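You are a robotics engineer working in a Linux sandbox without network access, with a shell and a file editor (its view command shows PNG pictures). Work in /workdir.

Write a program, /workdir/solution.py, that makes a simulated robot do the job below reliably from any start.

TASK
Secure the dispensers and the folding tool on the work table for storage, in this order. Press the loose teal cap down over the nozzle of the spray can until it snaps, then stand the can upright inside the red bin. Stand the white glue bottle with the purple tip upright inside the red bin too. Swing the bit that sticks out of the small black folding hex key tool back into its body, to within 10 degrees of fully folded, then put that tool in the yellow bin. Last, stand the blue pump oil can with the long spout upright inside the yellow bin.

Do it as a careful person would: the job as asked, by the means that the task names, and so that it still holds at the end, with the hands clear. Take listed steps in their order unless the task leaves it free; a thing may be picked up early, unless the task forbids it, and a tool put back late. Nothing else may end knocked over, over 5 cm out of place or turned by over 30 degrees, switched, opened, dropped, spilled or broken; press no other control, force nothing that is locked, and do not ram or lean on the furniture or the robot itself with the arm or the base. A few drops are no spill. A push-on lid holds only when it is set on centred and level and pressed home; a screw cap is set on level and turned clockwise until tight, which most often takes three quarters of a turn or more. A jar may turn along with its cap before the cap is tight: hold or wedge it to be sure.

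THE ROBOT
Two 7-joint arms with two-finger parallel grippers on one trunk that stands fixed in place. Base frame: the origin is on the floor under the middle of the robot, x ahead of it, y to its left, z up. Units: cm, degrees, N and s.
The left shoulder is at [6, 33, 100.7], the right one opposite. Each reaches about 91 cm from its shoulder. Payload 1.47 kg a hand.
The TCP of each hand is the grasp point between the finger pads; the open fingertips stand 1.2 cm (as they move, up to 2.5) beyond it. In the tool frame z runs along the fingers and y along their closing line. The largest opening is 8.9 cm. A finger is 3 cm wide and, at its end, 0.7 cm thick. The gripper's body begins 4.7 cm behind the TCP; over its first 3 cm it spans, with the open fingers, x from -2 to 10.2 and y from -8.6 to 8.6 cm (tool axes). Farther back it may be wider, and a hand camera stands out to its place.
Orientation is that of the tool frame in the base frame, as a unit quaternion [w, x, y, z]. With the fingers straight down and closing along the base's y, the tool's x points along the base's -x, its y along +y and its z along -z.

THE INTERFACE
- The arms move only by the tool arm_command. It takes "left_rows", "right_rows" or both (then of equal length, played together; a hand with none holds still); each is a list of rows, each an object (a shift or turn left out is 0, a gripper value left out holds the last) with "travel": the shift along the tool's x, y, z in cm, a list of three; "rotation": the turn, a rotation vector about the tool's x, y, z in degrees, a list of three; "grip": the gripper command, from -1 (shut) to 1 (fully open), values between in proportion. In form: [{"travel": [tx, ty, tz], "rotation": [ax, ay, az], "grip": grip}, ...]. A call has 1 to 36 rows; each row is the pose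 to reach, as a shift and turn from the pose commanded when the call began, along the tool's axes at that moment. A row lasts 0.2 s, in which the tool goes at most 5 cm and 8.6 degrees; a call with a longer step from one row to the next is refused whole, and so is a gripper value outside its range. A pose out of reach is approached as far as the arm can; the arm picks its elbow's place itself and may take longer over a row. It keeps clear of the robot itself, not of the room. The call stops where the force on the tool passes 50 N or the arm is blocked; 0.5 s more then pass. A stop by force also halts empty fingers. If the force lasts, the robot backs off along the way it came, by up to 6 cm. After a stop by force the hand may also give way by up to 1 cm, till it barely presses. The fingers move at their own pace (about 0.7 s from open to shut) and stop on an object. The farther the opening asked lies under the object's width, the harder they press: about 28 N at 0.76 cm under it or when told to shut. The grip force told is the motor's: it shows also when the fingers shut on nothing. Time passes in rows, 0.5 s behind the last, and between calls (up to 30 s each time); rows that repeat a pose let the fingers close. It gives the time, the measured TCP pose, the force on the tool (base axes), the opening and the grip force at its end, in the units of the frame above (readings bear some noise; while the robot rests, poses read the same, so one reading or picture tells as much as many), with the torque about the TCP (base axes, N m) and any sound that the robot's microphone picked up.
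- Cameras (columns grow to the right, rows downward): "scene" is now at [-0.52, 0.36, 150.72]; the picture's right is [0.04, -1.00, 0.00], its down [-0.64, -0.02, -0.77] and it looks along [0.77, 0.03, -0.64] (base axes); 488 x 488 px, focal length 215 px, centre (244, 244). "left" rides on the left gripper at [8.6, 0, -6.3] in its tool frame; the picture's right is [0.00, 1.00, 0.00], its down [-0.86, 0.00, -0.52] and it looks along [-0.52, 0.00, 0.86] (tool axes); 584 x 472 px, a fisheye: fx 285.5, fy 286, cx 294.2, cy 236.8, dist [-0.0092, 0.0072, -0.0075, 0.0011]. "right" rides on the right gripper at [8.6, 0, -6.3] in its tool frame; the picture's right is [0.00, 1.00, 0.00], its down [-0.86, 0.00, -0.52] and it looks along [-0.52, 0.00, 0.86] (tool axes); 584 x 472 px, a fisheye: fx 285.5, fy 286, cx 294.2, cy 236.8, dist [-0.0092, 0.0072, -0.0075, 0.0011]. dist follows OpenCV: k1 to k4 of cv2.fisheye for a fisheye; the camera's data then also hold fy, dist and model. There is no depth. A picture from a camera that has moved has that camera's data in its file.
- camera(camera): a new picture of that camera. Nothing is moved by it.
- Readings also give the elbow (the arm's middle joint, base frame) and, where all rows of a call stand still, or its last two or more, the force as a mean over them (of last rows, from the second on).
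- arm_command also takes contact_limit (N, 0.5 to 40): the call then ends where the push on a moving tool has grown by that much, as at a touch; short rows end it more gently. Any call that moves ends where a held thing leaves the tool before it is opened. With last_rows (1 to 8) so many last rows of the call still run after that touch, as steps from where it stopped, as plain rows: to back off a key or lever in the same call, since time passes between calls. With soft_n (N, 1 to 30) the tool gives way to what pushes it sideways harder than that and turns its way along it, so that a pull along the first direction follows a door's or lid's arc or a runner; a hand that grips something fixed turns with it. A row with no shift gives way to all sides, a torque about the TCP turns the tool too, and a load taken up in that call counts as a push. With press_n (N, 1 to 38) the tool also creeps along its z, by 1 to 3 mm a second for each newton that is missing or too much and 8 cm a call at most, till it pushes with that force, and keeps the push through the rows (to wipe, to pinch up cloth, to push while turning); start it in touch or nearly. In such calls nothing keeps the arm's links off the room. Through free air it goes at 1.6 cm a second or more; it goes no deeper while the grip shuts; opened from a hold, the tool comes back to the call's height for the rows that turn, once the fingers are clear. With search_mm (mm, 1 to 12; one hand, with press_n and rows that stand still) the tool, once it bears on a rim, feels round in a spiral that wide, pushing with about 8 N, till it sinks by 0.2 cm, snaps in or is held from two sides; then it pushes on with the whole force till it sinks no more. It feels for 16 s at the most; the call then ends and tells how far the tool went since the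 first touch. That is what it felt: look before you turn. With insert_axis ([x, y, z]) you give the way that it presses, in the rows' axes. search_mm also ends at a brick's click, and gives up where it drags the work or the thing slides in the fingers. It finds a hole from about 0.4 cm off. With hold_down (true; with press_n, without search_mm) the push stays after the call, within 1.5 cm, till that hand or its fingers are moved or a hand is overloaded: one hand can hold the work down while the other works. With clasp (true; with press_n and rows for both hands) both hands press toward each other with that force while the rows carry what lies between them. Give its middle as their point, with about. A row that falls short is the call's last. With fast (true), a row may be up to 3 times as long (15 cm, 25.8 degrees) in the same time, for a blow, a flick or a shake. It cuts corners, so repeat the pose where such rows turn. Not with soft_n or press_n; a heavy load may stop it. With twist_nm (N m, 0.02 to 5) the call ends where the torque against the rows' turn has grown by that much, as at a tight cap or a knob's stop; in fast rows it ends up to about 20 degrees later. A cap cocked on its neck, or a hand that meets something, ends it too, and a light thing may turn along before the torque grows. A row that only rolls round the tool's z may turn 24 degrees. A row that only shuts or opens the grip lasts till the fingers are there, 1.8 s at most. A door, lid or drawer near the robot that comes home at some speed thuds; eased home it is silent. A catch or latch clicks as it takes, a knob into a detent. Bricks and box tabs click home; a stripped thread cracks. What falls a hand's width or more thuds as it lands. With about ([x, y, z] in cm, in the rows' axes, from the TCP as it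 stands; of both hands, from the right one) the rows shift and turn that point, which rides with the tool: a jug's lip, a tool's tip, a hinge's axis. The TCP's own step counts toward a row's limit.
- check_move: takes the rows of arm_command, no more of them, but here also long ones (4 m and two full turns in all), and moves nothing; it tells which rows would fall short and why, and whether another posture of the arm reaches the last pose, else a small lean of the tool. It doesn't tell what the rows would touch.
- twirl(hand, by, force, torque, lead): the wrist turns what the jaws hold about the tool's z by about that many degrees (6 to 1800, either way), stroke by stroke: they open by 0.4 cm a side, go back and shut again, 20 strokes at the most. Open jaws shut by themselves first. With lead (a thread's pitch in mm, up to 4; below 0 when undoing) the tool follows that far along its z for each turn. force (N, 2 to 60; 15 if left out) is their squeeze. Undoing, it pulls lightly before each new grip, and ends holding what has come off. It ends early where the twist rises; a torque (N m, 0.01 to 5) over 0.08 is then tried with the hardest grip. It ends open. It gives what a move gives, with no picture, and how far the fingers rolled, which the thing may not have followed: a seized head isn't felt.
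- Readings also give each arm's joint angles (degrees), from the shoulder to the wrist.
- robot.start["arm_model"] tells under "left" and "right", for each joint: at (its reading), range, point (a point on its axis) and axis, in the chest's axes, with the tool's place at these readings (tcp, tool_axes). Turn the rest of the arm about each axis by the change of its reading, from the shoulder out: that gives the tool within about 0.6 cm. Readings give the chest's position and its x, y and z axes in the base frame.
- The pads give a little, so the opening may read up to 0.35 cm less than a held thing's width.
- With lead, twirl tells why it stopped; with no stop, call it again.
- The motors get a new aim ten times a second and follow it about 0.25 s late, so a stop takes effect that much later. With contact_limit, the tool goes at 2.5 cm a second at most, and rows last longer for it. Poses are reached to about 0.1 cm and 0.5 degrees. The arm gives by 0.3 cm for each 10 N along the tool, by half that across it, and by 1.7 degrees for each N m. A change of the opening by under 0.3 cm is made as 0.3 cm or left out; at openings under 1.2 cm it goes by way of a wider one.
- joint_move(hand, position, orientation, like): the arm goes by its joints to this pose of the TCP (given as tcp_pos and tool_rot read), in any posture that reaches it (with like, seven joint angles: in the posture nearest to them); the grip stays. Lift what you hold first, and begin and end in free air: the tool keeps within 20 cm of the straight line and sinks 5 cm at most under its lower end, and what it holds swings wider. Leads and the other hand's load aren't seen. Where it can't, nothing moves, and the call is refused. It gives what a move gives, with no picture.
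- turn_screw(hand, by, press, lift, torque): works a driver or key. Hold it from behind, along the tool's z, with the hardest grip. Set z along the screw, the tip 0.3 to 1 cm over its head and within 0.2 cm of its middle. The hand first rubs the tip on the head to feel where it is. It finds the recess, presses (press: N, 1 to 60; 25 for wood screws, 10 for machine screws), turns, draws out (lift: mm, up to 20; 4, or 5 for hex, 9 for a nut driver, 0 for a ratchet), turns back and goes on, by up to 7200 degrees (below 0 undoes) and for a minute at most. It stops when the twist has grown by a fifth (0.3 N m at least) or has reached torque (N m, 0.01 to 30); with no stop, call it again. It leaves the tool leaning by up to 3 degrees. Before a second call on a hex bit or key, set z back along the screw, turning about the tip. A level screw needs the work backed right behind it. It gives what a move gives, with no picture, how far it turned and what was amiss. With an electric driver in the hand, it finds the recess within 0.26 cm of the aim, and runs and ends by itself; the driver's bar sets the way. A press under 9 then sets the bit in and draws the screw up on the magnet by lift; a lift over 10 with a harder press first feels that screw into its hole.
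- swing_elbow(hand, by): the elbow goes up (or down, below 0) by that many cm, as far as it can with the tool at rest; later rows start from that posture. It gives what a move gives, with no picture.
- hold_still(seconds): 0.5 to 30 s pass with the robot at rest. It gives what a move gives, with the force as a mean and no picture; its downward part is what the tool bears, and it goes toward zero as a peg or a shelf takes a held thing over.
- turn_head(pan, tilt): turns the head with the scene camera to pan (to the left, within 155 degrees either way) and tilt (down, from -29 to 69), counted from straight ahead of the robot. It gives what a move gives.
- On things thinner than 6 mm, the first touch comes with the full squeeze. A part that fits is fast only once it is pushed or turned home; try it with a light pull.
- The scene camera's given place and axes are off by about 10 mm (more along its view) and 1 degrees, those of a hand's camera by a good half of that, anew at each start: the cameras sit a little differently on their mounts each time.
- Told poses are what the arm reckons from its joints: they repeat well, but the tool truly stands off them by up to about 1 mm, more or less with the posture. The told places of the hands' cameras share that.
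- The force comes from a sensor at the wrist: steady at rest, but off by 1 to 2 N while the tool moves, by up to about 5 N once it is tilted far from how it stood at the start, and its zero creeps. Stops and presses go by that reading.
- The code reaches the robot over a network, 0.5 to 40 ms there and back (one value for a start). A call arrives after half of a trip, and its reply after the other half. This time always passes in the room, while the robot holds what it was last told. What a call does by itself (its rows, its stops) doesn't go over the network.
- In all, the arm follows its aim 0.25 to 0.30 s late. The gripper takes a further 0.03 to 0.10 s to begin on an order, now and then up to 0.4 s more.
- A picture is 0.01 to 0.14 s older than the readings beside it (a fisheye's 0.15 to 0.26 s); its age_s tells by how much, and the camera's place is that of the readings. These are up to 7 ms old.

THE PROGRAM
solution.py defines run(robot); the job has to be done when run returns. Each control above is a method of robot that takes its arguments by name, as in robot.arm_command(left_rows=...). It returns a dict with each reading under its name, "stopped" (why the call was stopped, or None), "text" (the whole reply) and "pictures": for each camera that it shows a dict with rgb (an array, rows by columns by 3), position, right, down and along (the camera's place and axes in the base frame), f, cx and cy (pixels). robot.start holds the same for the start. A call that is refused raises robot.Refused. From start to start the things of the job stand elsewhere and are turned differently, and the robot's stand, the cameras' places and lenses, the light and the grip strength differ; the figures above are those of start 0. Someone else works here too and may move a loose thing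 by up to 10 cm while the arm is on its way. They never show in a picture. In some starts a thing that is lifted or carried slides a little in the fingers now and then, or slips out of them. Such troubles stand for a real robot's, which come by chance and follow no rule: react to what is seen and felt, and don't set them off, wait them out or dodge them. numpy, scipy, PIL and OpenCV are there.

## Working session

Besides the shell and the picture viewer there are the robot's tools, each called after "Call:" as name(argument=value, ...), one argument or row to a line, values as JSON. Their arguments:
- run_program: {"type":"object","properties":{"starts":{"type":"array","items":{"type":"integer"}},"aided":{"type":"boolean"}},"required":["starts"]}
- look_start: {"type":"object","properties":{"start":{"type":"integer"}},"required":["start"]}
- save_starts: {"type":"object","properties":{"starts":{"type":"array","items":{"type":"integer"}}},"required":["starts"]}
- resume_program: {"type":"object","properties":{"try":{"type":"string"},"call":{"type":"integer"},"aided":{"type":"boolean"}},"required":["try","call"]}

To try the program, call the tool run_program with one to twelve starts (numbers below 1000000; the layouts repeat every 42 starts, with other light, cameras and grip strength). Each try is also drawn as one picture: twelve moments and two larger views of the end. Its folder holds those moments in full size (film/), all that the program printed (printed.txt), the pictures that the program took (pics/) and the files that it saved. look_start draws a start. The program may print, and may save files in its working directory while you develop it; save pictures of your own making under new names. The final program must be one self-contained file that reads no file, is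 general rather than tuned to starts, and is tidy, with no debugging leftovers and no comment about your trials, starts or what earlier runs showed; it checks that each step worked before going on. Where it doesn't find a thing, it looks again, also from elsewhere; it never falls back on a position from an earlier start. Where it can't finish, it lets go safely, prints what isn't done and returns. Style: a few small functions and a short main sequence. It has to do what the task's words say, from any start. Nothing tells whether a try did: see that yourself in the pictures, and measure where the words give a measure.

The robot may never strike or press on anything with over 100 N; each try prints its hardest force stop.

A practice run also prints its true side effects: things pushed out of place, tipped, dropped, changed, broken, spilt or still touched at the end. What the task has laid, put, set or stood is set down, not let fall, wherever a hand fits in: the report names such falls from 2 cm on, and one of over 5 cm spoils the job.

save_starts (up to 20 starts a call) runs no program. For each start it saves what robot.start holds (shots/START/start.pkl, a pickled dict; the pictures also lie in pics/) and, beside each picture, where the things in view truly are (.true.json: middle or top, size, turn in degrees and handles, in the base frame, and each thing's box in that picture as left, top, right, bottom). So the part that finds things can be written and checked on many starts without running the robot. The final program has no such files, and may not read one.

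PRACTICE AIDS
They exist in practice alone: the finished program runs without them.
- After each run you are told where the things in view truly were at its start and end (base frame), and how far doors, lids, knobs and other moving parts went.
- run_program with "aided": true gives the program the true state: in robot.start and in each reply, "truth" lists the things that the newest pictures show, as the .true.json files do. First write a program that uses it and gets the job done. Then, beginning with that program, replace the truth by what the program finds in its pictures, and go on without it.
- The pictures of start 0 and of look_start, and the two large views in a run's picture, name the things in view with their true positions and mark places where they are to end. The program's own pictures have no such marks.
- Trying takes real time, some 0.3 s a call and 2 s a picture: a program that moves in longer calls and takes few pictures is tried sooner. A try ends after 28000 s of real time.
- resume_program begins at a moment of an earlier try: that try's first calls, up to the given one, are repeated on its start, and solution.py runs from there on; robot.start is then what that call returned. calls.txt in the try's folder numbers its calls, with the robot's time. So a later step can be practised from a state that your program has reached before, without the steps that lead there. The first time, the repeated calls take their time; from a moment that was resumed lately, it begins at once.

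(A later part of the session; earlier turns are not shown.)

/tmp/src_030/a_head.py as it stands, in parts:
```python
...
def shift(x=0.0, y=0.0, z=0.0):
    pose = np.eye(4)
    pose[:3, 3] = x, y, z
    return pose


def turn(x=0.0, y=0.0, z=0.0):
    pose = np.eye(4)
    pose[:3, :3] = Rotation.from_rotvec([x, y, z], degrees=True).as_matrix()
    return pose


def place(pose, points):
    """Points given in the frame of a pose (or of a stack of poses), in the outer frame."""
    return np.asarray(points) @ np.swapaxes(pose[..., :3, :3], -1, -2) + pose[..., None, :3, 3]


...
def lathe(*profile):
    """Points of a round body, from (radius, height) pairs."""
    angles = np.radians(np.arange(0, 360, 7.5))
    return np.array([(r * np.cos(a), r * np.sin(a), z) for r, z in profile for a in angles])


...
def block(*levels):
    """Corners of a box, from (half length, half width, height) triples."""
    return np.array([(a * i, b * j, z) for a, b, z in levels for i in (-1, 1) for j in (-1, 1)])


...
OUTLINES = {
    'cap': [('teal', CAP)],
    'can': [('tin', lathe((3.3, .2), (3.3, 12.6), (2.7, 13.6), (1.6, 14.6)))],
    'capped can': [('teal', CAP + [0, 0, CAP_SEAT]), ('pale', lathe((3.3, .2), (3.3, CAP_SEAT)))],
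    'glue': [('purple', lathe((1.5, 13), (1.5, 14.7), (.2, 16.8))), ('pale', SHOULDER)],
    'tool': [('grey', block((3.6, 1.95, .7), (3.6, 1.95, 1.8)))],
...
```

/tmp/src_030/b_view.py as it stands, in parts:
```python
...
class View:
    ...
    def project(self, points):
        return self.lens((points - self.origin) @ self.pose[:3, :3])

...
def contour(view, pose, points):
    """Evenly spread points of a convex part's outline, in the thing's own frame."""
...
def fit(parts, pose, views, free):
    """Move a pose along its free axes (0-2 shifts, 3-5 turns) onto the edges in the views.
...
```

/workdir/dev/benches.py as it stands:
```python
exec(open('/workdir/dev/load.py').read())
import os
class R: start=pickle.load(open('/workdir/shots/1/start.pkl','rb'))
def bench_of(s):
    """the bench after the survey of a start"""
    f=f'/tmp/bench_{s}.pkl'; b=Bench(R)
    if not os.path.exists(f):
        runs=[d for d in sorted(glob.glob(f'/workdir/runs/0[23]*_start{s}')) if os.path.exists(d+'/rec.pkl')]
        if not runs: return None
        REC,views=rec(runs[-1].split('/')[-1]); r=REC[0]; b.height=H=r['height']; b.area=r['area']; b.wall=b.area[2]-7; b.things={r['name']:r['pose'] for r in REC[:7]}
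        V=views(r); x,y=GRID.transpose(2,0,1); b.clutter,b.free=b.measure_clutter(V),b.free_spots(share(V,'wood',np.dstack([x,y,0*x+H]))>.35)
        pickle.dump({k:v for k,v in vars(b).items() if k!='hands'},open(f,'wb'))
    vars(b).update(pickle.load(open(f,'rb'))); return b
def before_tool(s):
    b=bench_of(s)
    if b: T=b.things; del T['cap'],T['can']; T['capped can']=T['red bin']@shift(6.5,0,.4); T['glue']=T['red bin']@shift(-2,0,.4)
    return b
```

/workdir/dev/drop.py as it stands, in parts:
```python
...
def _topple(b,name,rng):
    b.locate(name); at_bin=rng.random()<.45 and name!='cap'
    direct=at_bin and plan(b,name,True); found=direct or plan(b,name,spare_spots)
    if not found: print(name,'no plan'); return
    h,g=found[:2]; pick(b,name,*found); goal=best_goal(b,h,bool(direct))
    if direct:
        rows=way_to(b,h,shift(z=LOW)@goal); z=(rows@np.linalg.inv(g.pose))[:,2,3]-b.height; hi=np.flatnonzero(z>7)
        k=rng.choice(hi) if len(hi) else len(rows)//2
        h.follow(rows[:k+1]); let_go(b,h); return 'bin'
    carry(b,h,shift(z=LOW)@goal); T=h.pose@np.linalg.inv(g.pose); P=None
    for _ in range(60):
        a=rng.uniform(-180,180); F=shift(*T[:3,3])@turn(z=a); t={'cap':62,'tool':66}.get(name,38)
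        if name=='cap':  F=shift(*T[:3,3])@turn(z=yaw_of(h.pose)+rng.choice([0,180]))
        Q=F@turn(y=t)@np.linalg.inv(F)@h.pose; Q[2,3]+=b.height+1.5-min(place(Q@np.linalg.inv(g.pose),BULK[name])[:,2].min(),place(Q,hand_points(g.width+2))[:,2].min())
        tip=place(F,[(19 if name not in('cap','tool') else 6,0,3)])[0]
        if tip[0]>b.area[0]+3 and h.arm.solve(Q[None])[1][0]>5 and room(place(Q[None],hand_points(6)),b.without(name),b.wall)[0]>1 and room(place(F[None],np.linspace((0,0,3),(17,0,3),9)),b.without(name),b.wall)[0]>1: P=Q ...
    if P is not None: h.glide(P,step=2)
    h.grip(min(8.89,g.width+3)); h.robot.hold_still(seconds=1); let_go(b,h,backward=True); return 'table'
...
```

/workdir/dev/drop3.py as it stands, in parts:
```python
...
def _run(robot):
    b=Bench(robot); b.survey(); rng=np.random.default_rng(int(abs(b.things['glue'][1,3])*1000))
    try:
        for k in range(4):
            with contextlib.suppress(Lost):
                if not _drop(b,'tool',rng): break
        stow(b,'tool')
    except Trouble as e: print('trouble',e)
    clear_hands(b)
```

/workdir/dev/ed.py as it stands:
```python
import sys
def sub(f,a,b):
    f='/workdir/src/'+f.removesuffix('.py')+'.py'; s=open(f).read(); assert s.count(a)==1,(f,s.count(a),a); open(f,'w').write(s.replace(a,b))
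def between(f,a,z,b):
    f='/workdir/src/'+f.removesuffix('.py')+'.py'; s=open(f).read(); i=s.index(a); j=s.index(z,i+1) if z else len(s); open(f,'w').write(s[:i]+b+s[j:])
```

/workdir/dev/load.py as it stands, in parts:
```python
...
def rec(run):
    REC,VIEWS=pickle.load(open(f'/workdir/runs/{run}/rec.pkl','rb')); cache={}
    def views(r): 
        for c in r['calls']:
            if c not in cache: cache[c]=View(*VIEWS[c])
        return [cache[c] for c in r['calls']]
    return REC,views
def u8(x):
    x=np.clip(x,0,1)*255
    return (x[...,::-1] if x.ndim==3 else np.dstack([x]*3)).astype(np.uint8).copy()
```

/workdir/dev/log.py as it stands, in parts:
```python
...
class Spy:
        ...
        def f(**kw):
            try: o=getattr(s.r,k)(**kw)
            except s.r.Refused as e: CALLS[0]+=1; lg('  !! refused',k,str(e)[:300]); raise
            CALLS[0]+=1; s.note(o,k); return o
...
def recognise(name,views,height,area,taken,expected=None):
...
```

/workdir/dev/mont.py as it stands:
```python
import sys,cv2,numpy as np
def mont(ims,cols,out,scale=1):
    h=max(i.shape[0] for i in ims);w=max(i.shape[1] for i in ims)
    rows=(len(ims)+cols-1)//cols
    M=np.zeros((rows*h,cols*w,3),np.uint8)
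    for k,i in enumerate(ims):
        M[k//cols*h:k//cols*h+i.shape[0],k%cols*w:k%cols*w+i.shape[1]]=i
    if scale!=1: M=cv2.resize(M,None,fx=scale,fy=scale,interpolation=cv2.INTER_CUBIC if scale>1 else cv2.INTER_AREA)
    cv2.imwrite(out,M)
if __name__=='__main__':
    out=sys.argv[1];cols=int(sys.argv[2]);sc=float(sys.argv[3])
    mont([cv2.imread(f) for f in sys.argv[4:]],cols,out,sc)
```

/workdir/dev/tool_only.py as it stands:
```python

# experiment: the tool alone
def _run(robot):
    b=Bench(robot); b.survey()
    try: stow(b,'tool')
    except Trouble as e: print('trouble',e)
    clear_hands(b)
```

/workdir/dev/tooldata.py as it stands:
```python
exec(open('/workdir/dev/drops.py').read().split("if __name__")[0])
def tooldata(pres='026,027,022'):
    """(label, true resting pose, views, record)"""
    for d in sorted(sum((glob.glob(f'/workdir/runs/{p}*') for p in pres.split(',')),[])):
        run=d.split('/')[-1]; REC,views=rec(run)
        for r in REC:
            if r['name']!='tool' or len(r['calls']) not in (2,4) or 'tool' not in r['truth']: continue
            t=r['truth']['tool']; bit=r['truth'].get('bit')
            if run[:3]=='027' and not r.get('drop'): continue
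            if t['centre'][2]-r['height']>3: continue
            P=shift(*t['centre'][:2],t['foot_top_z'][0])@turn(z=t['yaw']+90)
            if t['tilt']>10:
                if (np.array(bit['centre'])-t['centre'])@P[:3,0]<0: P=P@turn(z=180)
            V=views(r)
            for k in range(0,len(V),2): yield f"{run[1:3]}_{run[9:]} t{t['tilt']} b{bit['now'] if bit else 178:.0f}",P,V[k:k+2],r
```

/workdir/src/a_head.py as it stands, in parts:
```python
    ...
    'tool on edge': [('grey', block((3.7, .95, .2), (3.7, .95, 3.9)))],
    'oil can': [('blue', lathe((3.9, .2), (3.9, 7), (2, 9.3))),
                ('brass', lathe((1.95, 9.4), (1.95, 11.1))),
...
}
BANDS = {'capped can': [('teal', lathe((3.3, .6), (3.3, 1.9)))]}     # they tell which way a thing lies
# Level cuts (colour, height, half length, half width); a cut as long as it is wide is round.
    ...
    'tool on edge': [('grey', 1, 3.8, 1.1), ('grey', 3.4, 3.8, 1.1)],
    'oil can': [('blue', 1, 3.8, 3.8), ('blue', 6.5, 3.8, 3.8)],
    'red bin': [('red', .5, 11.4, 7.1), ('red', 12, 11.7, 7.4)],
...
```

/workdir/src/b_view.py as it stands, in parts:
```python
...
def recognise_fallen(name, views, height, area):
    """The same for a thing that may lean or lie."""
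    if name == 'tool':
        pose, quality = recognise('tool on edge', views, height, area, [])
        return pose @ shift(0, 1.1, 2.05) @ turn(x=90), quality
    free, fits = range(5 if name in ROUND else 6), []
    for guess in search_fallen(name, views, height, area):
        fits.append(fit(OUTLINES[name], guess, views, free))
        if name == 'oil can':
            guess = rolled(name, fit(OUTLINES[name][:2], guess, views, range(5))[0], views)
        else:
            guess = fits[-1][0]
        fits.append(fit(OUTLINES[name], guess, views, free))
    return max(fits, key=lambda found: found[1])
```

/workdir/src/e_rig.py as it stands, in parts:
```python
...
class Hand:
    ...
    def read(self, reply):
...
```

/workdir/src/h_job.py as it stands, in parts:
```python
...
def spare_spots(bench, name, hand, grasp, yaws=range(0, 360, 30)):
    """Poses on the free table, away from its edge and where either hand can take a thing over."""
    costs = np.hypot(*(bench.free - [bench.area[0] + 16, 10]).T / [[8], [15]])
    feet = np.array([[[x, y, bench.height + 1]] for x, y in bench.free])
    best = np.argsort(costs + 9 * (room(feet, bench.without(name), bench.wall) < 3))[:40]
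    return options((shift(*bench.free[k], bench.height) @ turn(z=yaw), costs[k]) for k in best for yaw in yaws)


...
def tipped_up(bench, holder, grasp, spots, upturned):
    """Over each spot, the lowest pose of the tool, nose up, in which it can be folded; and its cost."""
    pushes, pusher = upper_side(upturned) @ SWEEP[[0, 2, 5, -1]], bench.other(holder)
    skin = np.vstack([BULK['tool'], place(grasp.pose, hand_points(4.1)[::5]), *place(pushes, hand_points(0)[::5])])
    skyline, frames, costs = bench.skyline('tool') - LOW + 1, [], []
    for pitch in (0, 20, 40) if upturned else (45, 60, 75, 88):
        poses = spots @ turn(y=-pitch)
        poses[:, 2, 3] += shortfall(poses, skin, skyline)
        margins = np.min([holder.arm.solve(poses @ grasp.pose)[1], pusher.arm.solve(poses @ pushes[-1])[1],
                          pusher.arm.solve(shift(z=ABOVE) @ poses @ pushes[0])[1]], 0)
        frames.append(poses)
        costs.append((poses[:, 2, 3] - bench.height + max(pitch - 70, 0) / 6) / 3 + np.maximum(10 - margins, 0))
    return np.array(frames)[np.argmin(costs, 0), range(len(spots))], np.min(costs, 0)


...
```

```bash
cd /workdir; cat > /tmp/e2.py <<'E'
exec(open('/workdir/dev/ed.py').read())
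sub('a_head',"""    'oil can': [('blue', lathe((3.9, .2)""","""    'tool on end': [('grey', block((1.95, .95, .3), (1.95, .95, 7.8)))],
    'oil can': [('blue', lathe((3.9, .2)""")
sub('a_head',"""    'oil can': [('blue', 1, 3.8, 3.8)""","""    'tool on end': [('grey', 1, 2, 1.1), ('grey', 4, 2, 1.1), ('grey', 7.4, 2, 1.1)],
    'oil can': [('blue', 1, 3.8, 3.8)""")
sub('a_head',"""BANDS = {""","""RESTS = {'tool on edge': shift(0, 1.1, 2.05) @ turn(x=90),    # the tool's own frame in each of these
         'tool on end': shift(0, 1.1, 4.1) @ turn(x=90) @ turn(z=89)}
BANDS = {""")
sub('b_view',"""        pose, quality = recognise('tool on edge', views, height, area, [])
        return pose @ shift(0, 1.1, 2.05) @ turn(x=90), quality
""","""        fits = [(*recognise(shape, views, height, area, []), own) for shape, own in RESTS.items()]
        return max(((pose @ own, quality) for pose, quality, own in fits), key=lambda found: found[1])
""")
sub('h_job',"""    costs = np.hypot(*(bench.free - [bench.area[0] + 16, 10]).T / [[8], [15]])
""","""    x, y = (bench.free - [bench.area[0] + 17, 10]).T
    costs = np.hypot(np.maximum(x / 8, -x / 3), y / 15)
""")
E
python /tmp/e2.py; grep -l 'from 12 lean 85' runs/02[7-9]*/printed.txt; cat dev/t_tool2.py; cat > dev/t_end.py <<'E'
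exec(open('/workdir/dev/load.py').read())
for run in sys.argv[1:]:
    REC,views=rec(run)
    for r in [r for r in REC if r['name']=='tool' and not r.get('fallen') and len(r['calls']) in(2,4)][:9]:
        V=views(r); t=r['truth'].get('tool'); out=[]
        for shape in ('tool',*RESTS):
            p,q=recognise(shape,V,r['height'],r['area'],[]); out.append(f"{shape[5:]:7s} {q:.2f} d {np.hypot(*(p[:2,3]-t['centre'][:2])):4.1f}")
        print(run,r['calls'][-1],len(V),t['tilt'],t['centre'][2],' | '.join(out),flush=True)
E
export OMP_NUM_THREADS=1; (python dev/t_fold.py 0 $(seq 0 28) > /tmp/f0.txt 2>&1 &) ; python dev/t_end.py $(cd runs; ls -d 029_* 030_start26 030_start2); sleep 200; cat /tmp/f0.txt
```

```text
runs/029_start4/printed.txt
exec(open('/workdir/dev/tooldata.py').read())
def stripes(views,pose,x0,x1):
    x,y=np.meshgrid(np.arange(x0,x1,.1),np.arange(-1.3,1.31,.08),indexing='ij')
    out=[]
    for v in views:
        light=np.log(sample(v.rgb,v.project(place(pose,np.dstack([x,y,0*x+1.7])))).mean(2)+.05).mean(0)
        out.append(np.std(light-gaussian_filter(light,5)))
    return np.mean(out)
def bright(views,pose,x0,x1):
    x,y=np.meshgrid(np.arange(x0,x1,.1),np.arange(-1.1,1.11,.08),indexing='ij')
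    return np.mean([np.log(sample(v.rgb,v.project(place(pose,np.dstack([x,y,0*x+1.7])))).mean(2)+.05).mean() for v in views])
for k,(lab,P,V,r) in enumerate(tooldata('026,027,022,023')):
    if ' t90' in lab or ' t179' not in lab and k%3: continue
    H=r['height']; area=np.array([P[0,3]-12,P[0,3]+12,P[1,3]-12,P[1,3]+12])
    pose,q=recognise('tool',V,P[2,3],area,[])
    if angle(pose,P)>90: pose=pose@turn(z=180)
    print(lab.ljust(20),f"q {q:.2f} bit {bit_sign(V,pose):.2f}/{bit_sign(V,pose@turn(z=180)):.2f} stripes",np.array([stripes(V,pose,*x) for x in ((-3.2,-2),(-1.5,-.4),(.4,1.5),(2,3.2))]).round(3)*100,'bright',np.array([bright(V,pose,*x) for x in ((-3.2,-2),(-1.5,-.4),(.4,1.5),(2,3.2))]),flush=True)
029_start10 50 2 1 72.6         0.86 d  0.2 | on edge 0.53 d  0.0 | on end  0.55 d 14.4
029_start10 82 2 90 73.5         0.49 d 12.1 | on edge 0.86 d  0.1 | on end  0.77 d  0.5
029_start10 88 4 90 73.5         0.43 d 18.8 | on edge 0.89 d  0.1 | on end  0.69 d  0.4
029_start10 101 2 1 72.6         0.80 d  0.4 | on edge 0.50 d 16.7 | on end  0.56 d 15.5
029_start10 130 2 1 72.6         0.88 d  0.1 | on edge 0.57 d  0.3 | on end  0.59 d 13.7
029_start10 150 2 1 73.0         0.84 d  0.1 | on edge 0.47 d  0.4 | on end  0.37 d  2.0
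029_start18 50 2 1 72.6         0.80 d  0.2 | on edge 0.54 d  0.1 | on end  0.52 d 13.6
029_start18 76 2 1 72.6         0.68 d  0.3 | on edge 0.51 d  0.7 | on end  0.65 d 18.8
029_start18 88 2 1 72.6         0.72 d  0.3 | on edge 0.51 d  0.5 | on end  0.51 d  0.2
029_start18 100 2 1 72.6         0.71 d  0.4 | on edge 0.48 d  0.4 | on end  0.54 d  0.1
029_start18 113 2 1 72.6         0.78 d  0.1 | on edge 0.50 d  0.9 | on end  0.53 d 14.6
029_start18 144 2 1 72.6         0.86 d  0.3 | on edge 0.55 d 13.0 | on end  0.62 d 14.0
029_start18 164 2 1 73.0         0.81 d  0.1 | on edge 0.56 d 12.5 | on end  0.39 d  1.5
029_start19 50 2 1 72.6         0.85 d  0.2 | on edge 0.52 d  0.2 | on end  0.52 d 14.3
029_start19 76 2 1 72.6         0.86 d  0.1 | on edge 0.51 d  0.9 | on end  0.57 d  2.1
029_start19 102 2 1 72.6         0.72 d  0.2 | on edge 0.48 d  0.7 | on end  0.60 d  8.7
029_start19 114 2 1 72.6         0.84 d  0.2 | on edge 0.51 d  0.4 | on end  0.42 d  7.2
029_start19 138 2 1 72.6         0.80 d  0.1 | on edge 0.48 d  0.3 | on end  0.52 d  7.3
029_start19 151 2 1 72.6         0.82 d  0.1 | on edge 0.50 d  0.3 | on end  0.55 d  7.3
029_start19 164 2 1 72.6         0.85 d  0.1 | on edge 0.51 d  0.2 | on end  0.40 d  6.8
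029_start19 177 2 1 72.6         0.83 d  0.1 | on edge 0.48 d  0.4 | on end  0.41 d  1.4
029_start19 190 2 1 72.6         0.78 d  0.1 | on edge 0.51 d  0.3 | on end  0.55 d  7.4
029_start3 50 2 1 72.6         0.89 d  0.2 | on edge 0.50 d  0.1 | on end  0.60 d 13.2
029_start3 82 2 179 72.6         0.78 d  0.1 | on edge 0.49 d  0.2 | on end  0.61 d 22.5
029_start3 111 2 179 72.6         0.86 d  0.2 | on edge 0.52 d  0.0 | on end  0.61 d  0.5
029_start3 134 2 179 73.0         0.84 d  0.2 | on edge 0.44 d  0.3 | on end  0.40 d  2.2
029_start4 50 2 1 72.6         0.77 d  0.3 | on edge 0.49 d  0.3 | on end  0.51 d 15.7
029_start4 82 2 90 75.6         0.48 d 13.8 | on edge 0.45 d 13.2 | on end  0.60 d 11.6
029_start4 88 4 90 75.6         0.48 d 13.8 | on edge 0.39 d 13.3 | on end  0.57 d 11.9
029_start4 126 2 90 75.6         0.36 d 59.8 | on edge 0.54 d 50.6 | on end  0.58 d 41.3
029_start4 132 4 90 75.6         0.37 d 59.2 | on edge 0.61 d 50.2 | on end  0.43 d 46.9
029_start9 50 2 1 72.6         0.79 d  0.2 | on edge 0.51 d  0.1 | on end  0.69 d  1.1
029_start9 82 2 90 73.5         0.47 d 17.4 | on edge 0.83 d  0.1 | on end  0.52 d  8.8
029_start9 88 4 90 73.5         0.47 d  9.4 | on edge 0.88 d  0.1 | on end  0.62 d 18.4
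029_start9 101 2 90 73.5         0.43 d 12.0 | on edge 0.84 d  0.0 | on end  0.53 d 15.4
029_start9 107 4 90 73.5         0.43 d 12.6 | on edge 0.87 d  0.0 | on end  0.47 d 10.9
029_start9 120 2 90 73.5         0.47 d 19.6 | on edge 0.85 d  0.1 | on end  0.52 d 15.0
029_start9 126 4 90 73.5         0.44 d  0.2 | on edge 0.89 d  0.1 | on end  0.53 d 15.0
029_start9 139 2 90 73.5         0.38 d  0.3 | on edge 0.85 d  0.1 | on end  0.49 d 14.1
029_start9 145 4 90 73.5         0.42 d 16.3 | on edge 0.88 d  0.1 | on end  0.51 d 13.0
030_start2 200 2 1 72.6         0.84 d  0.2 | on edge 0.47 d  0.3 | on end  0.54 d  0.4
030_start2 229 2 1 72.6         0.79 d  0.3 | on edge 0.54 d  0.5 | on end  0.52 d  0.4
030_start2 252 2 1 72.6         0.82 d  0.1 | on edge 0.57 d  0.5 | on end  0.47 d  0.4
030_start2 270 2 1 72.6         0.77 d  0.2 | on edge 0.55 d  0.2 | on end  0.49 d 12.2
030_start2 288 2 90 73.5         0.49 d 16.8 | on edge 0.82 d  0.2 | on end  0.66 d  0.6
030_start2 294 4 90 73.5         0.45 d 17.7 | on edge 0.86 d  0.2 | on end  0.68 d  0.4
030_start2 306 2 1 72.6         0.82 d  0.4 | on edge 0.52 d 15.3 | on end  0.59 d 14.5
030_start2 336 2 1 72.6         0.86 d  0.2 | on edge 0.51 d 15.8 | on end  0.64 d  0.1
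030_start2 359 2 1 73.0         0.80 d  0.2 | on edge 0.54 d  0.2 | on end  0.58 d  0.4
030_start26 170 2 1 72.6         0.83 d  0.1 | on edge 0.52 d 14.7 | on end  0.52 d  0.6
030_start26 199 2 1 72.6         0.87 d  0.1 | on edge 0.53 d  0.3 | on end  0.52 d  1.4
030_start26 225 2 179 72.6         0.82 d  0.1 | on edge 0.51 d  0.4 | on end  0.40 d  1.5
030_start26 243 2 179 72.6         0.86 d  0.1 | on edge 0.51 d  0.3 | on end  0.58 d  0.2
030_start26 255 2 179 72.6         0.89 d  0.2 | on edge 0.54 d  0.3 | on end  0.58 d  0.7
030_start26 270 2 179 72.6         0.83 d  0.1 | on edge 0.49 d  0.5 | on end  0.61 d  0.6
030_start26 282 2 179 72.6         0.87 d  0.1 | on edge 0.53 d  0.2 | on end  0.60 d  0.7
030_start26 298 2 1 72.6         0.80 d  0.1 | on edge 0.51 d 10.7 | on end  0.59 d  8.9
030_start26 312 2 1 72.6         0.85 d  0.0 | on edge 0.53 d  0.1 | on end  0.68 d  0.9
 0 l g5 | rows 23 z  7 m 30 | at 15, 9 low 12 max 15 pitch 75 yaw -105 m 15 23 rows 14 m -33 | rows 16 z 17 m 17 1s home left
 1 l g7 | rows 33 z 11 m  3 | at 15,12 low  6 max  6 pitch 75 yaw  -90 m 46 17 rows 14 m 31 | rows 14 z  4 m 38 5s home left
 2 l g6 | rows  9 z 10 m 30 | at 17,18 low 13 max 13 pitch 60 yaw  -90 m 57 10 rows 12 m 42 | rows 11 z 12 m 41 3s home left
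 3 l g0 | rows 13 z  3 m 41 | at 17,15 low 13 max 15 pitch 75 yaw -105 m 26 11 rows 14 m 26 | rows 15 z 15 m 33 3s home left
 4 l g6 | rows  7 z  4 m 28 | at 17,21 low 13 max 13 pitch 60 yaw  -90 m 57  4 rows 11 m 42 | rows 12 z 12 m 42 7s home left
 5 l g4 | rows  7 z  5 m 33 | at 17,12 low 16 max 17 pitch 60 yaw  -90 m 46 22 rows 12 m 39 | rows 12 z 16 m 39 3s home left
 6 r g7 | rows 13 z  3 m  7 | at 16,15 low 13 max 13 pitch 45 yaw  105 m 19 12 rows 10 m 16 | rows 10 z 12 m 15 7s home left
 7 l g7 | rows  3 z  3 m 41 | at 15,18 low 16 max 16 pitch 60 yaw -105 m 27 10 rows 12 m 27 | rows 14 z 13 m 23 3s home left
 8 l g7 | rows  3 z  3 m 29 | at 15,12 low  7 max 13 pitch 75 yaw -105 m 26 17 rows 15 m 24 | rows 16 z 13 m 23 4s home left
 9 l g7 | rows  5 z  4 m 35 | at 21,15 low 13 max 13 pitch 60 yaw  -90 m 51 16 rows 13 m 34 | rows 17 z 11 m 21 4s home left
10 l g6 | rows 35 z  9 m  2 | at 15,12 low  9 max 13 pitch 75 yaw -105 m 20 17 rows 15 m 19 | rows 16 z 12 m 19 4s home left
11 l g0 | rows 13 z  8 m 19 | at 16,15 low 13 max 13 pitch 60 yaw  -90 m 47 16 rows 12 m 38 | rows 12 z 12 m 40 4s home left
12 l g6 | rows 21 z  3 m  9 | at 17,12 low  6 max  6 pitch 75 yaw  -90 m 47 17 rows 14 m 38 | rows 15 z  6 m 39 4s home left
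13 r g6 | rows  4 z  3 m  9 | at 16,15 low  6 max  7 pitch 75 yaw  105 m 20 12 rows 14 m 16 | rows 14 z  6 m 21 7s home left
14 l g7 | rows 25 z  6 m  5 | at 14,18 low  7 max  9 pitch 75 yaw -105 m 51  5 rows 14 m 38 | rows 26 z 15 m 12 3s home left
15 l g6 | rows 35 z  9 m  7 | at 17,21 low 13 max 13 pitch 60 yaw  -90 m 57  4 rows 12 m 44 | rows 12 z 12 m 40 4s home left
16 l g7 | rows 31 z 13 m  5 | at 16,12 low  5 max  7 pitch 88 yaw  -90 m 41 13 rows 16 m 31 | rows 17 z  6 m 34 5s home left
17 l g7 | rows 38 z  6 m -6 | at 23,15 low  5 max 10 pitch 75 yaw  -60 m 11 11 rows 15 m 11 | rows 15 z  3 m 12 4s home left
18 l g7 | rows 27 z  9 m -1 | at 29, 6 low  3 max  5 pitch 75 yaw -105 m 49 24 rows 14 m 41 | rows 14 z  4 m 34 7s home left
19 l g0 | rows 22 z  6 m 29 | at 27,15 low 11 max 13 pitch 60 yaw -105 m 33 12 rows 12 m 18 | rows 14 z 12 m 29 4s home left
20 l g5 | rows 16 z  3 m 24 | at 16,18 low  8 max  9 pitch 75 yaw  -90 m 43  5 rows 14 m 31 | rows 14 z  8 m 33 4s home left
21 l g7 | rows 24 z  3 m  5 | at 15,12 low  7 max 10 pitch 75 yaw -105 m 26 17 rows 14 m 25 | rows 15 z  9 m 30 4s home left
22 l g0 | rows 25 z 16 m 31 | at 18,21 low 10 max 13 pitch 60 yaw  -90 m 43  4 rows 12 m 34 | rows 13 z 13 m 32 3s home left
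23 l g6 | rows 20 z  3 m  8 | at 14,15 low  9 max 12 pitch 75 yaw -105 m 47 11 rows 14 m 38 | rows 15 z 12 m 36 3s home left
```

```bash
cd /workdir; cat > /tmp/v.py <<'E'
exec(open('/workdir/dev/load.py').read())
REC,views=rec('029_start4'); r=[r for r in REC if r['name']=='tool' and r['calls'][-1]==88 and not r.get('fallen')][0]; t=r['truth']['tool']; print(t, r['truth']['bit'])
ims=[]; P=shift(*t['centre'][:2],r['height'])
best=max((fit(OUTLINES['tool on end'],P@turn(z=y),views(r),(0,1,5)) for y in range(0,180,15)),key=lambda f:f[1]); print(best)
for v in views(r):
    c=v.project(np.array([t['centre']]))[0]; k=2.2; M=np.array([[k,0,200-k*c[0]],[0,k,200-k*c[1]]])
    im=cv2.warpAffine(u8(v.rgb*1.3),M,(400,400),flags=cv2.INTER_CUBIC); mk=cv2.warpAffine(u8(v.masks['grey']*.6+.2*v.seen),M,(400,400))
    for p in v.project(place(best[0],contour(v,best[0],OUTLINES['tool on end'][0][1])))[::2]:
        for i in (im,mk): cv2.circle(i,tuple(int(a) for a in M@[*p,1]),1,(0,255,0),-1)
    ims+=[im,mk]
mont(ims,4,'/tmp/m.png')
E
python /tmp/v.py
```

```text
{'name': 'folding hex key tool', 'centre': [57.6, 18.4, 75.6], 'size': [4.1, 8.2, 2.2], 'yaw': -138.0, 'tilt': 90, 'foot_top_z': [71.5, 79.7]} {'name': 'fold-out cross-head bit', 'centre': [57.5, 18.2, 80.9], 'moves': 'turns', 'axis': [-0.75, -0.66, 0.0], 'pivot': [57.4, 18.3, 78.9], 'now': 175.6, 'shut_open': [0.0, 180.0]}
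(array([[-0.71,  0.7 ,  0.  , 57.53],
       [-0.7 , -0.71,  0.  , 18.38],
       [ 0.  ,  0.  ,  1.  , 71.63],
       [ 0.  ,  0.  ,  0.  ,  1.  ]]), np.float64(0.5894736842105263))
```

View /tmp/m.png

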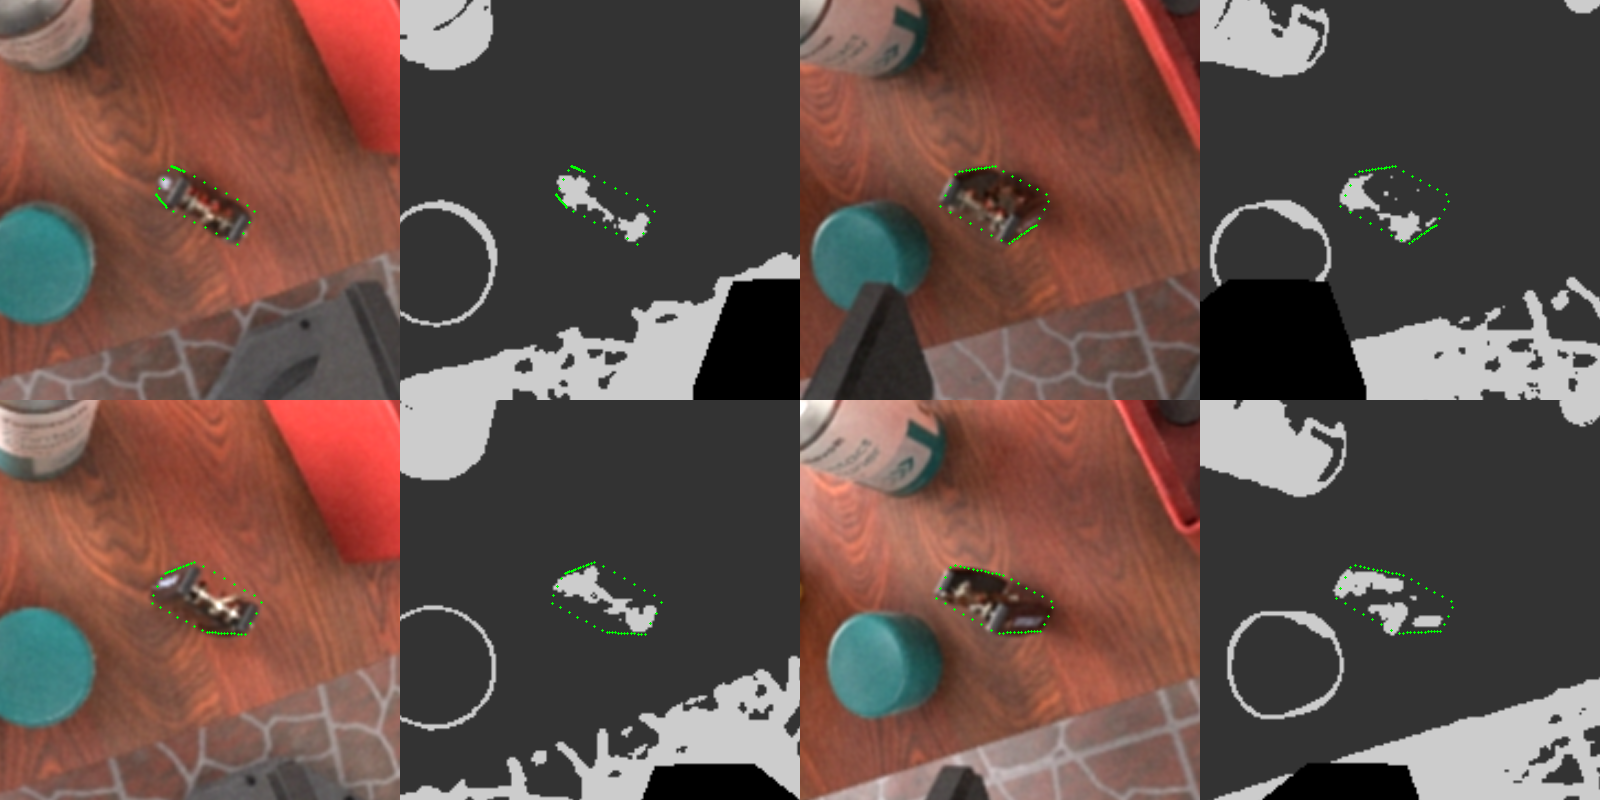

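```bash
cd /workdir; cp /tmp/src_030/a_head.py /tmp/src_030/b_view.py src/ 2>/dev/null || ls /tmp/src_030; cat > /tmp/e3.py <<'E'
exec(open('/workdir/dev/ed.py').read())
sub('h_job',"(45, 60, 75, 88):","(45, 57, 68):")
sub('h_job',"(poses[:, 2, 3] - bench.height + max(pitch - 70, 0) / 6) / 3","(poses[:, 2, 3] - bench.height) / 3")
E
python /tmp/e3.py; grep -n "RESTS\|on end" src/*.py; export OMP_NUM_THREADS=1; (python dev/t_fold.py 0 $(seq 0 13) > /tmp/f0.txt 2>&1 &) ; timeout 570 python dev/t_fold.py 0 $(seq 14 28) > /tmp/f1.txt 2>&1; sleep 15; cat /tmp/f0.txt /tmp/f1.txt
```

```text
 0 l g5 | rows 23 z  7 m 29 | at 15,12 low 15 max 17 pitch 68 yaw -105 m 17 19 rows 13 m 16 | rows 14 z 16 m 11 2s home left
 1 l g7 | rows 32 z 13 m  9 | at 15,15 low  7 max  8 pitch 68 yaw -105 m 56 11 rows 13 m 36 | rows 14 z  7 m 34 4s home left
 2 l g7 | rows  7 z  4 m 21 | at 14,18 low 11 max 13 pitch 68 yaw  -90 m 52  7 rows 13 m 44 | rows 13 z 12 m 40 2s home left
 3 l g0 | rows 11 z  5 m 35 | at 14,21 low 10 max 14 pitch 68 yaw  -90 m 37  1 rows 13 m 36 | rows 14 z 13 m 37 3s home left
 4 l g6 | rows  9 z  4 m 27 | at 17,21 low 11 max 15 pitch 68 yaw -105 m 35  1 rows 14 m 33 | rows 14 z 15 m 33 6s home left
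 5 l g4 | rows  7 z  5 m 31 | at 11,18 low 11 max 13 pitch 68 yaw  -90 m 42  7 rows 13 m 30 | rows 14 z 18 m 42 3s home left
 6 r g7 | rows 13 z  3 m  7 | at 16,15 low 13 max 13 pitch 45 yaw  105 m 19 12 rows 10 m 16 | rows 10 z 12 m 15 6s home left
 7 l g7 | rows  3 z  3 m 41 | at 15,18 low 13 max 13 pitch 68 yaw -105 m 26  7 rows 13 m 26 | rows 15 z 12 m 21 2s home left
 8 l g7 | rows  3 z  3 m 29 | at 15,12 low  8 max 11 pitch 68 yaw -105 m 29 19 rows 13 m 27 | rows 14 z 11 m 27 3s home left
 9 l g7 | rows  5 z  3 m 43 | at 18,18 low 12 max 13 pitch 68 yaw  -90 m 52  7 rows 13 m 32 | rows 17 z 13 m 21 4s home left
10 l g6 | rows 35 z  9 m  3 | at 15,15 low  9 max 11 pitch 68 yaw -105 m 23 13 rows 13 m 23 | rows 14 z 13 m 28 3s home left
11 l g4 | rows 12 z  5 m 17 | at 16,12 low 14 max 17 pitch 57 yaw -105 m 35 11 rows 11 m 34 | rows 12 z 17 m 35 3s home left
12 l g5 | rows 21 z  3 m 27 | at 17,12 low  8 max  8 pitch 68 yaw  -90 m 45 19 rows 13 m 38 | rows 13 z  6 m 38 3s home left
13 r g5 | rows  4 z  3 m 11 | at 19,15 low  9 max  9 pitch 68 yaw  105 m 20 17 rows 13 m 16 | rows 13 z  6 m 20 6s home left
28 l g7 | rows 27 z 15 m  9 | at 25,21 low 16 max 17 pitch 60 yaw -105 m 26  4 rows 15 m 24 | rows 13 z 16 m 28 4s home left
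14 l g7 | rows 25 z  6 m  5 | at 14,18 low  9 max  9 pitch 68 yaw -105 m 53  7 rows 13 m 38 | rows 25 z 14 m 11 3s home left
15 l g6 | rows 35 z  9 m  6 | at 14,21 low  9 max  9 pitch 68 yaw  -90 m 58  1 rows 13 m 38 | rows 14 z 10 m 36 3s home left
16 l g7 | rows 31 z 13 m  7 | at 19,12 low 10 max 11 pitch 68 yaw  -90 m 47 19 rows 13 m 30 | rows 14 z  9 m 34 4s home left
17 l g7 | rows 37 z  8 m -7 | at 23,15 low  9 max 12 pitch 68 yaw  -75 m 19 13 rows 15 m 15 | rows 15 z 12 m 19 4s home left
18 l g7 | rows 30 z  6 m  2 | at 26, 9 low  5 max  6 pitch 68 yaw  -90 m 39 25 rows 13 m 31 | rows 13 z 11 m 34 5s home left
19 l g7 | rows 38 z 12 m -1 | at 30,18 low 12 max 15 pitch 57 yaw -105 m 32 11 rows 12 m 29 | rows 14 z 15 m 23 3s home left
20 l g5 | rows 16 z  3 m 25 | at 19,15 low  9 max 12 pitch 68 yaw  -90 m 46 13 rows 14 m 30 | rows 14 z 11 m 30 4s home left
21 l g7 | rows 24 z  3 m  5 | at 15,12 low  9 max  9 pitch 68 yaw -105 m 28 19 rows 13 m 28 | rows 13 z  6 m 31 3s home left
22 l g4 | rows 42 z 15 m 26 | at 18,15 low  8 max 10 pitch 68 yaw  -90 m 40 13 rows 13 m 32 | rows 13 z  9 m 37 2s home left
23 l g7 | rows 21 z  6 m  4 | at 17,18 low 12 max 14 pitch 68 yaw -105 m 41  7 rows 13 m 40 | rows 14 z 13 m 35 3s home left
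24 l g7 | rows 36 z 19 m  9 | at 13,18 low  7 max 10 pitch 68 yaw  -90 m 48  7 rows 13 m 40 | rows 15 z 11 m 43 4s home left
25 l g0 | rows 15 z  3 m 42 | at 17,12 low 13 max 14 pitch 68 yaw -105 m 31 19 rows 13 m 31 | rows 13 z 14 m 35 3s home left
26 l g7 | rows 27 z 10 m  6 | at 15,21 low 11 max 13 pitch 68 yaw -105 m 26  1 rows 13 m 25 | rows 13 z 12 m 26 2s home left
28 l g0 | rows 33 z 13 m 33 | at 22,18 low 17 max 17 pitch 57 yaw  -90 m 52 11 rows 13 m 37 | rows 14 z 15 m 23 3s home left
```

```bash
cd /workdir; sed -i "s/stow(b,'tool')/stow_tool(b)/" dev/tool_only.py dev/drop3.py; sed -i "s/plan(b,name,True)/plan(b,name,homes)/; s/best_goal(b,h,bool(direct))/best_goal(b,h,homes if direct else spare_spots)/" dev/drop.py; ls runs/030_start1/pics | tail -12; cat > /tmp/v.py <<'E'
exec(open('/workdir/dev/load.py').read())
REC,views=rec('030_start1'); ims=[]
for call in (163,193):
    r=[r for r in REC if r['name']=='glue' and r['calls'][-1]==call and not r.get('fallen')][0]; t=r['truth']['glue']; print(t, r['truth']['red bin'])
    for v in views(r)[::3]:
        c=v.project(np.array([t['centre']]))[0]; k=1.5; M=np.array([[k,0,300-k*c[0]],[0,k,250-k*c[1]]])
        ims.append(cv2.warpAffine(u8(v.rgb*1.2),M,(600,500),flags=cv2.INTER_CUBIC))
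mont(ims,2,'/tmp/m.png')
E
python /tmp/v.py; sed -n 170,176p runs/030_start1/calls.txt | cut -c1-200
```

```text
209_right.json
209_right.png
212_right.json
212_right.png
216_right.json
216_right.png
219_right.json
219_right.png
222_right.json
222_right.png
225_right.json
225_right.png
{'name': 'glue bottle', 'centre': [72.3, -27.5, 74.1], 'size': [6.6, 4.2, 17.5], 'yaw': -63.0, 'tilt': 86, 'foot_top_z': [71.4, 76.9]} {'name': 'parts bin', 'centre': [55.5, -14.3, 77.7], 'size': [15.0, 23.5, 12.5], 'yaw': 98.0, 'tilt': 0, 'foot_top_z': [71.5, 84.0], 'handles': [[66.8, -12.6, 78.0]]}
{'name': 'glue bottle', 'centre': [68.7, -23.2, 73.6], 'size': [6.6, 4.2, 17.5], 'yaw': -26.0, 'tilt': 90, 'foot_top_z': [71.3, 75.8]} {'name': 'parts bin', 'centre': [55.5, -14.3, 77.7], 'size': [15.0, 23.5, 12.5], 'yaw': 98.0, 'tilt': 0, 'foot_top_z': [71.5, 84.0], 'handles': [[66.8, -12.6, 78.0]]}
170 251.2 s arm_command
171 252.1 s arm_command
172 253.9 s arm_command
173 255.0 s arm_command
174 256.4 s arm_command
175 257.7 s arm_command
176 260.8 s joint_move
```

View /tmp/m.png

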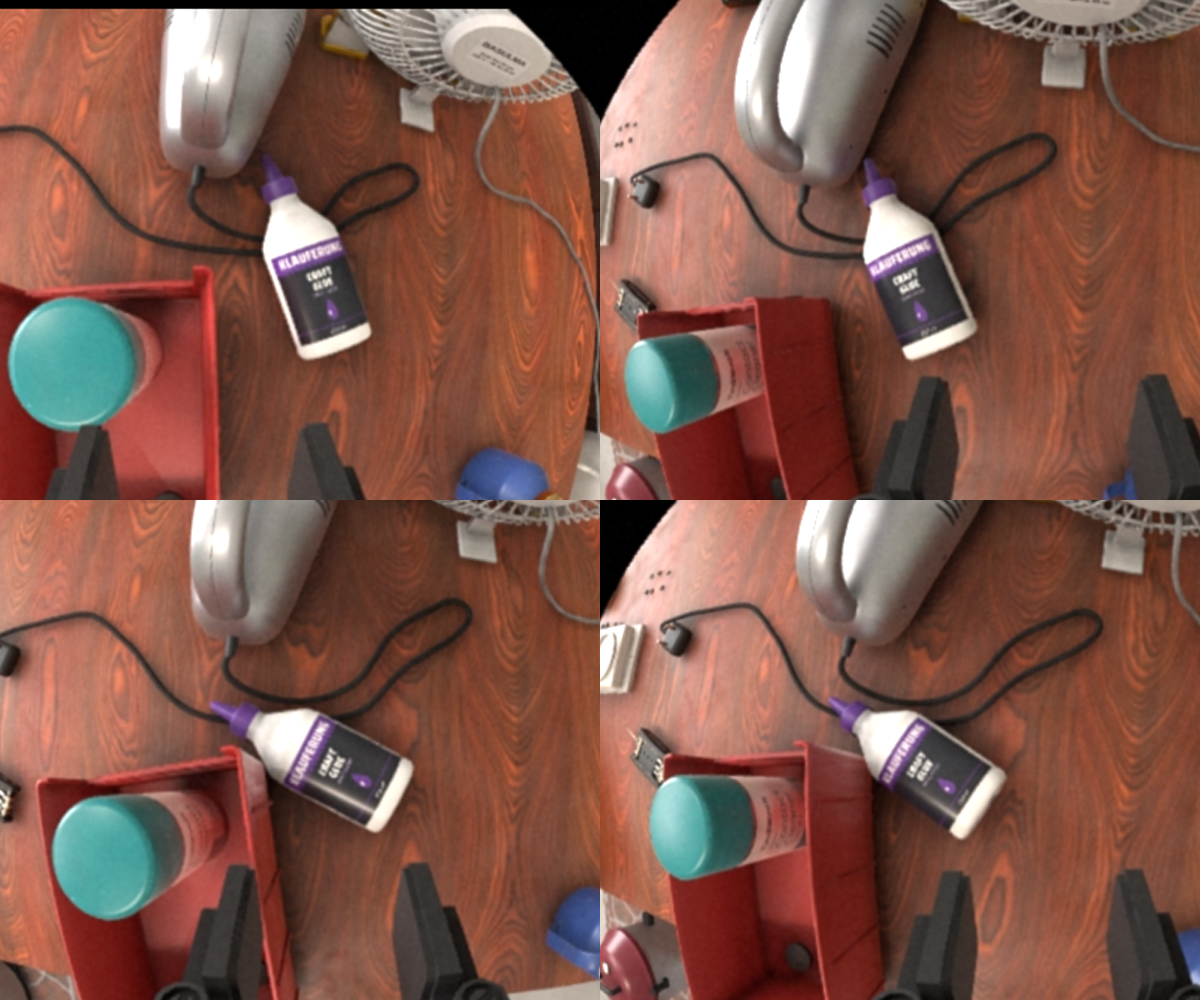

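```bash
cd /workdir; for r in 020 021 022 023 024 025 026 030; do for d in runs/${r}_start*; do [ -f $d/log.txt ] && echo "$(basename $d) picks:$(grep -c '] pick ' $d/log.txt) $(grep -h 'carry raised Lost\|pick raised Lost.*fingers\|set_down raised Lost' $d/log.txt | sed 's/\] /]/' | awk '{print $1,$5,$6}' | sort -u | awk '{printf "%s ", $2}')"; done; done 2>/dev/null | awk 'NF>2' ; ls runs | cut -c1-3 | uniq -c | tr '\n' ' '
```

```text
021_start1 picks:6 oil 
021_start2 picks:2 cap 
021_start7 picks:3 capped 
022_start16 picks:4 glue cap 
023_start5 picks:7 tool 
025_start5 picks:4 oil 
030_start1 picks:3 glue 
030_start2 picks:14 tool tool tool oil oil 
030_start21 picks:4 tool 
030_start25 picks:11 tool tool tool 
030_start26 picks:13 tool tool tool tool tool 
030_start5 picks:5 glue 
030_start6 picks:8 tool 
030_start7 picks:10 tool 
      1 002       1 004       1 005       1 006       1 007       1 008       6 009       1 010       1 011       1 012       1 013       1 014       1 015       2 016       2 017       4 018      10 019       4 020       4 021       8 022       8 023       6 024       6 025      10 026       6 027       4 028       6 029      12 030 
```

```bash
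cd /workdir; grep -n 'cap' runs/021_start2/log.txt | tail -12 | cut -c1-160; grep -n ' cap ' runs/022_start16/log.txt | head -30 | cut -c1-160; grep -l 'cap from' runs/*/printed.txt; cat dev/drop2.py | head -40; cat > /tmp/v.py <<'E'
exec(open('/workdir/dev/load.py').read())
ims=[]
for d in sorted(glob.glob('/workdir/runs/02[78]_*')):
    REC,views=rec(d.split('/')[-1]); seen=set()
    for r in REC:
        t=r['truth'].get('cap')
        if r['name']!='cap' or not t or len(r['calls'])>4 or len(r['calls'])<2 or tuple(t['centre']) in seen: continue
        if t['tilt']<10 and len(ims)>8: continue
        seen.add(tuple(t['centre']))
        for v in views(r)[:2]:
            c=v.project(np.array([t['centre']]))[0]; k=2; M=np.array([[k,0,130-k*c[0]],[0,k,130-k*c[1]]])
            im=cv2.warpAffine(u8(v.rgb*1.2),M,(260,260),flags=cv2.INTER_CUBIC); cv2.putText(im,f"{d[-11:]} {r['calls'][-1]} t{t['tilt']}",(3,14),0,.45,(255,255,255)); ims.append(im)
mont(ims[:24],6,'/tmp/m.png')
E
python /tmp/v.py
```

```text
12:[56 66s] plan cap home=False NONE (0s)
27:[90 116s]   see cap n2 q 0.88 [56.9  23.05 71.47]  moved 0.0 err [-0.1   0.05] ttilt 0
28:[90 116s] plan cap home=True left grasp [3] gap 1.1 (0s)
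29:[95 124s]   see cap n1 q 0.79 [56.93 22.91 71.47]  moved 0.1 err [-0.07 -0.09] ttilt 0
30:[97 129s]   hold cap l w 5.96 F [-0.4  0.   0.6] z 0.06
31:[98 130s]   hold cap l w 5.96 F [-0.1  0.4  0. ] z 2.98
34:[99 135s]   hold cap l w 0.0 F [-0.3  0.6 -0.5] z 19.65
36:[102 139s] carry raised Lost('the cap is not in the fingers')
37:[102 139s] put_home raised Lost('the cap is not in the fingers')
39:[116 155s]   see cap n2 q 0.00 [47.   -4.72 71.47]  moved 18.8 err [ -9.9  -27.92] ttilt 0
40:[122 161s]   see cap n2 q 0.04 [ 58.37 -15.96  71.47]  moved 26.2 err [  1.47 -39.16] ttilt 0
41:[154 197s]   see cap n10 q 0.00 [ 47.   -59.72  71.47]  moved 70.9 err [ -9.9  -82.92] ttilt 0
5:[43 50s]   see cap n10 q 0.96 [52.   18.11 71.53]   err [-0.    0.11] ttilt 0
10:[56 67s]   see cap n2 q 0.90 [52.04 18.13 71.53]  moved 0.0 err [0.04 0.13] ttilt 0
11:[56 67s] plan cap home=True left grasp [0] gap 3.0 (0s)
12:[61 77s]   see cap n1 q 0.45 [51.97 18.09 71.53]  moved 0.1 err [-0.03  0.09] ttilt 0
13:[63 82s]   hold cap l w 5.82 F [-0.9  0.4  2.7] z 0.06
14:[64 83s]   hold cap l w 5.82 F [-0.3  0.1 -0.4] z 2.71
16:[64 83s]   hold cap l w 5.82 F [-0.3  0.1 -0.4] z 2.71
19:[66 84s]   way cap rows 10 high 10 top 19 x 7/17/14 m 20
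21:[67 86s]   hold cap l w 0.0 F [-0.3 -0.1 -0.2] z 18.86
22:[68 87s]   let_go cap w 0.0 z 18.84 at [61.46  7.72]
23:[70 90s] carry raised Lost('the cap is not in the fingers')
24:[70 90s] set_down raised Lost('the cap is not in the fingers')
25:[70 90s] put_home raised Lost('the cap is not in the fingers')
27:[82 104s]   see cap n2 q 0.78 [58.48 13.92 71.53]  moved 6.9 err [0.08 0.12] ttilt 0
28:[82 104s] plan cap home=True left grasp [3] gap 2.3 (0s)
29:[87 111s]   see cap n1 q 0.78 [58.48 13.88 71.53]  moved 0.0 err [0.08 0.08] ttilt 0
30:[89 116s]   hold cap l w 5.92 F [-0.4 -0.5  0.6] z 0.06
31:[90 117s]   hold cap l w 5.92 F [-0.6 -0.3  0.2] z 2.67
33:[90 117s]   hold cap l w 5.92 F [-0.6 -0.3  0.2] z 2.67
36:[92 118s]   way cap rows 9 high 9 top 19 x 13/14/14 m 24
37:[93 121s]   hold cap l w 6.46 F [-0.7 -0.4  0.1] z 15.73
39:[94 124s]   hold cap l w 6.59 F [-1.2 -0.4  0.7] z 13.1
40:[94 124s]   let_go cap w 6.59 z 13.09 at [59.1   4.55]
runs/027_start10/printed.txt
runs/027_start18/printed.txt
runs/027_start19/printed.txt
runs/027_start3/printed.txt
runs/027_start4/printed.txt

# experiment: drop the cap and the tool, and look at them
def _drop(b,name,rng):
    T=TRUTH[name]; b.things[name]=shift(*T['centre'][:2],b.height)@turn(z=T['yaw']+90)
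    if T['tilt']>10 or True:
        p=b.spot(name,b.views_over(name,6.5),8,.3)
        if p is not None and lean_of(p)<5: b.things[name]=p
    found=plan(b,name,spare_spots)
    if not found: print(name,'no plan'); return False
    h,g=found[:2]; pick(b,name,*found); goal=best_goal(b,h,spare_spots); carry(b,h,shift(z=LOW)@goal)
    for _ in range(200):
        P=shift(z=rng.uniform(5,14))@goal@turn(*rng.normal(0,[25,60,20])*[1,1,1])
        lean=lean_of(P@np.linalg.inv(g.pose))
        if 50<lean<110 and h.arm.solve(spread(np.array([h.pose,P]),6))[1].min()>5 and shortfall(P[None],skin_of(name,g,g.width+2),b.skyline(name))[0]<0: break
    else: P=shift(z=18)@goal
    h.glide(shift(z=P[2,3]-h.pose[2,3])@h.pose,P); z=height_of(b,h)
    h.grip(8.8); h.robot.hold_still(seconds=3); h.load=None; withdraw(b,h,h.pose)
    b.things[name]=shift(*h.pose[:2,3],b.height); b.views_over(name,6.5)
    T=TRUTH[name]; b.things[name]=shift(*T['centre'][:2],b.height)
    V=b.views_over(name,6.5)+b.views_over(name,11); T=TRUTH[name]
    for v in V: VIEWS[v.call]=(v.args[0],v.mount,*v.args[2:])
    REC.append(dict(name=name,drop=True,calls=[v.call for v in V],height=b.height,front=b.area[0],truth=dict(TRUTH),t=T,true=None,things=dict(b.things)))
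    print(name,f'from {z:.0f} lean {lean:.0f} ->',T['tilt'],T['centre'],'moved',np.round(np.array(T['centre'][:2])-P[:2,3]),TRUTH.get('bit',{}).get('now') if name=='tool' else '')
    return T['tilt']<15 or T['tilt']>165
def _run(robot):
    b=Bench(robot); b.survey(); rng=np.random.default_rng(int(abs(b.things['glue'][1,3])*1000))
    for name in ('tool','cap'):
        for k in range(3):
            try:
                if not _drop(b,name,rng): break
            except Trouble as e:
                print(name,'trouble',e); clear_hands(b); break
```

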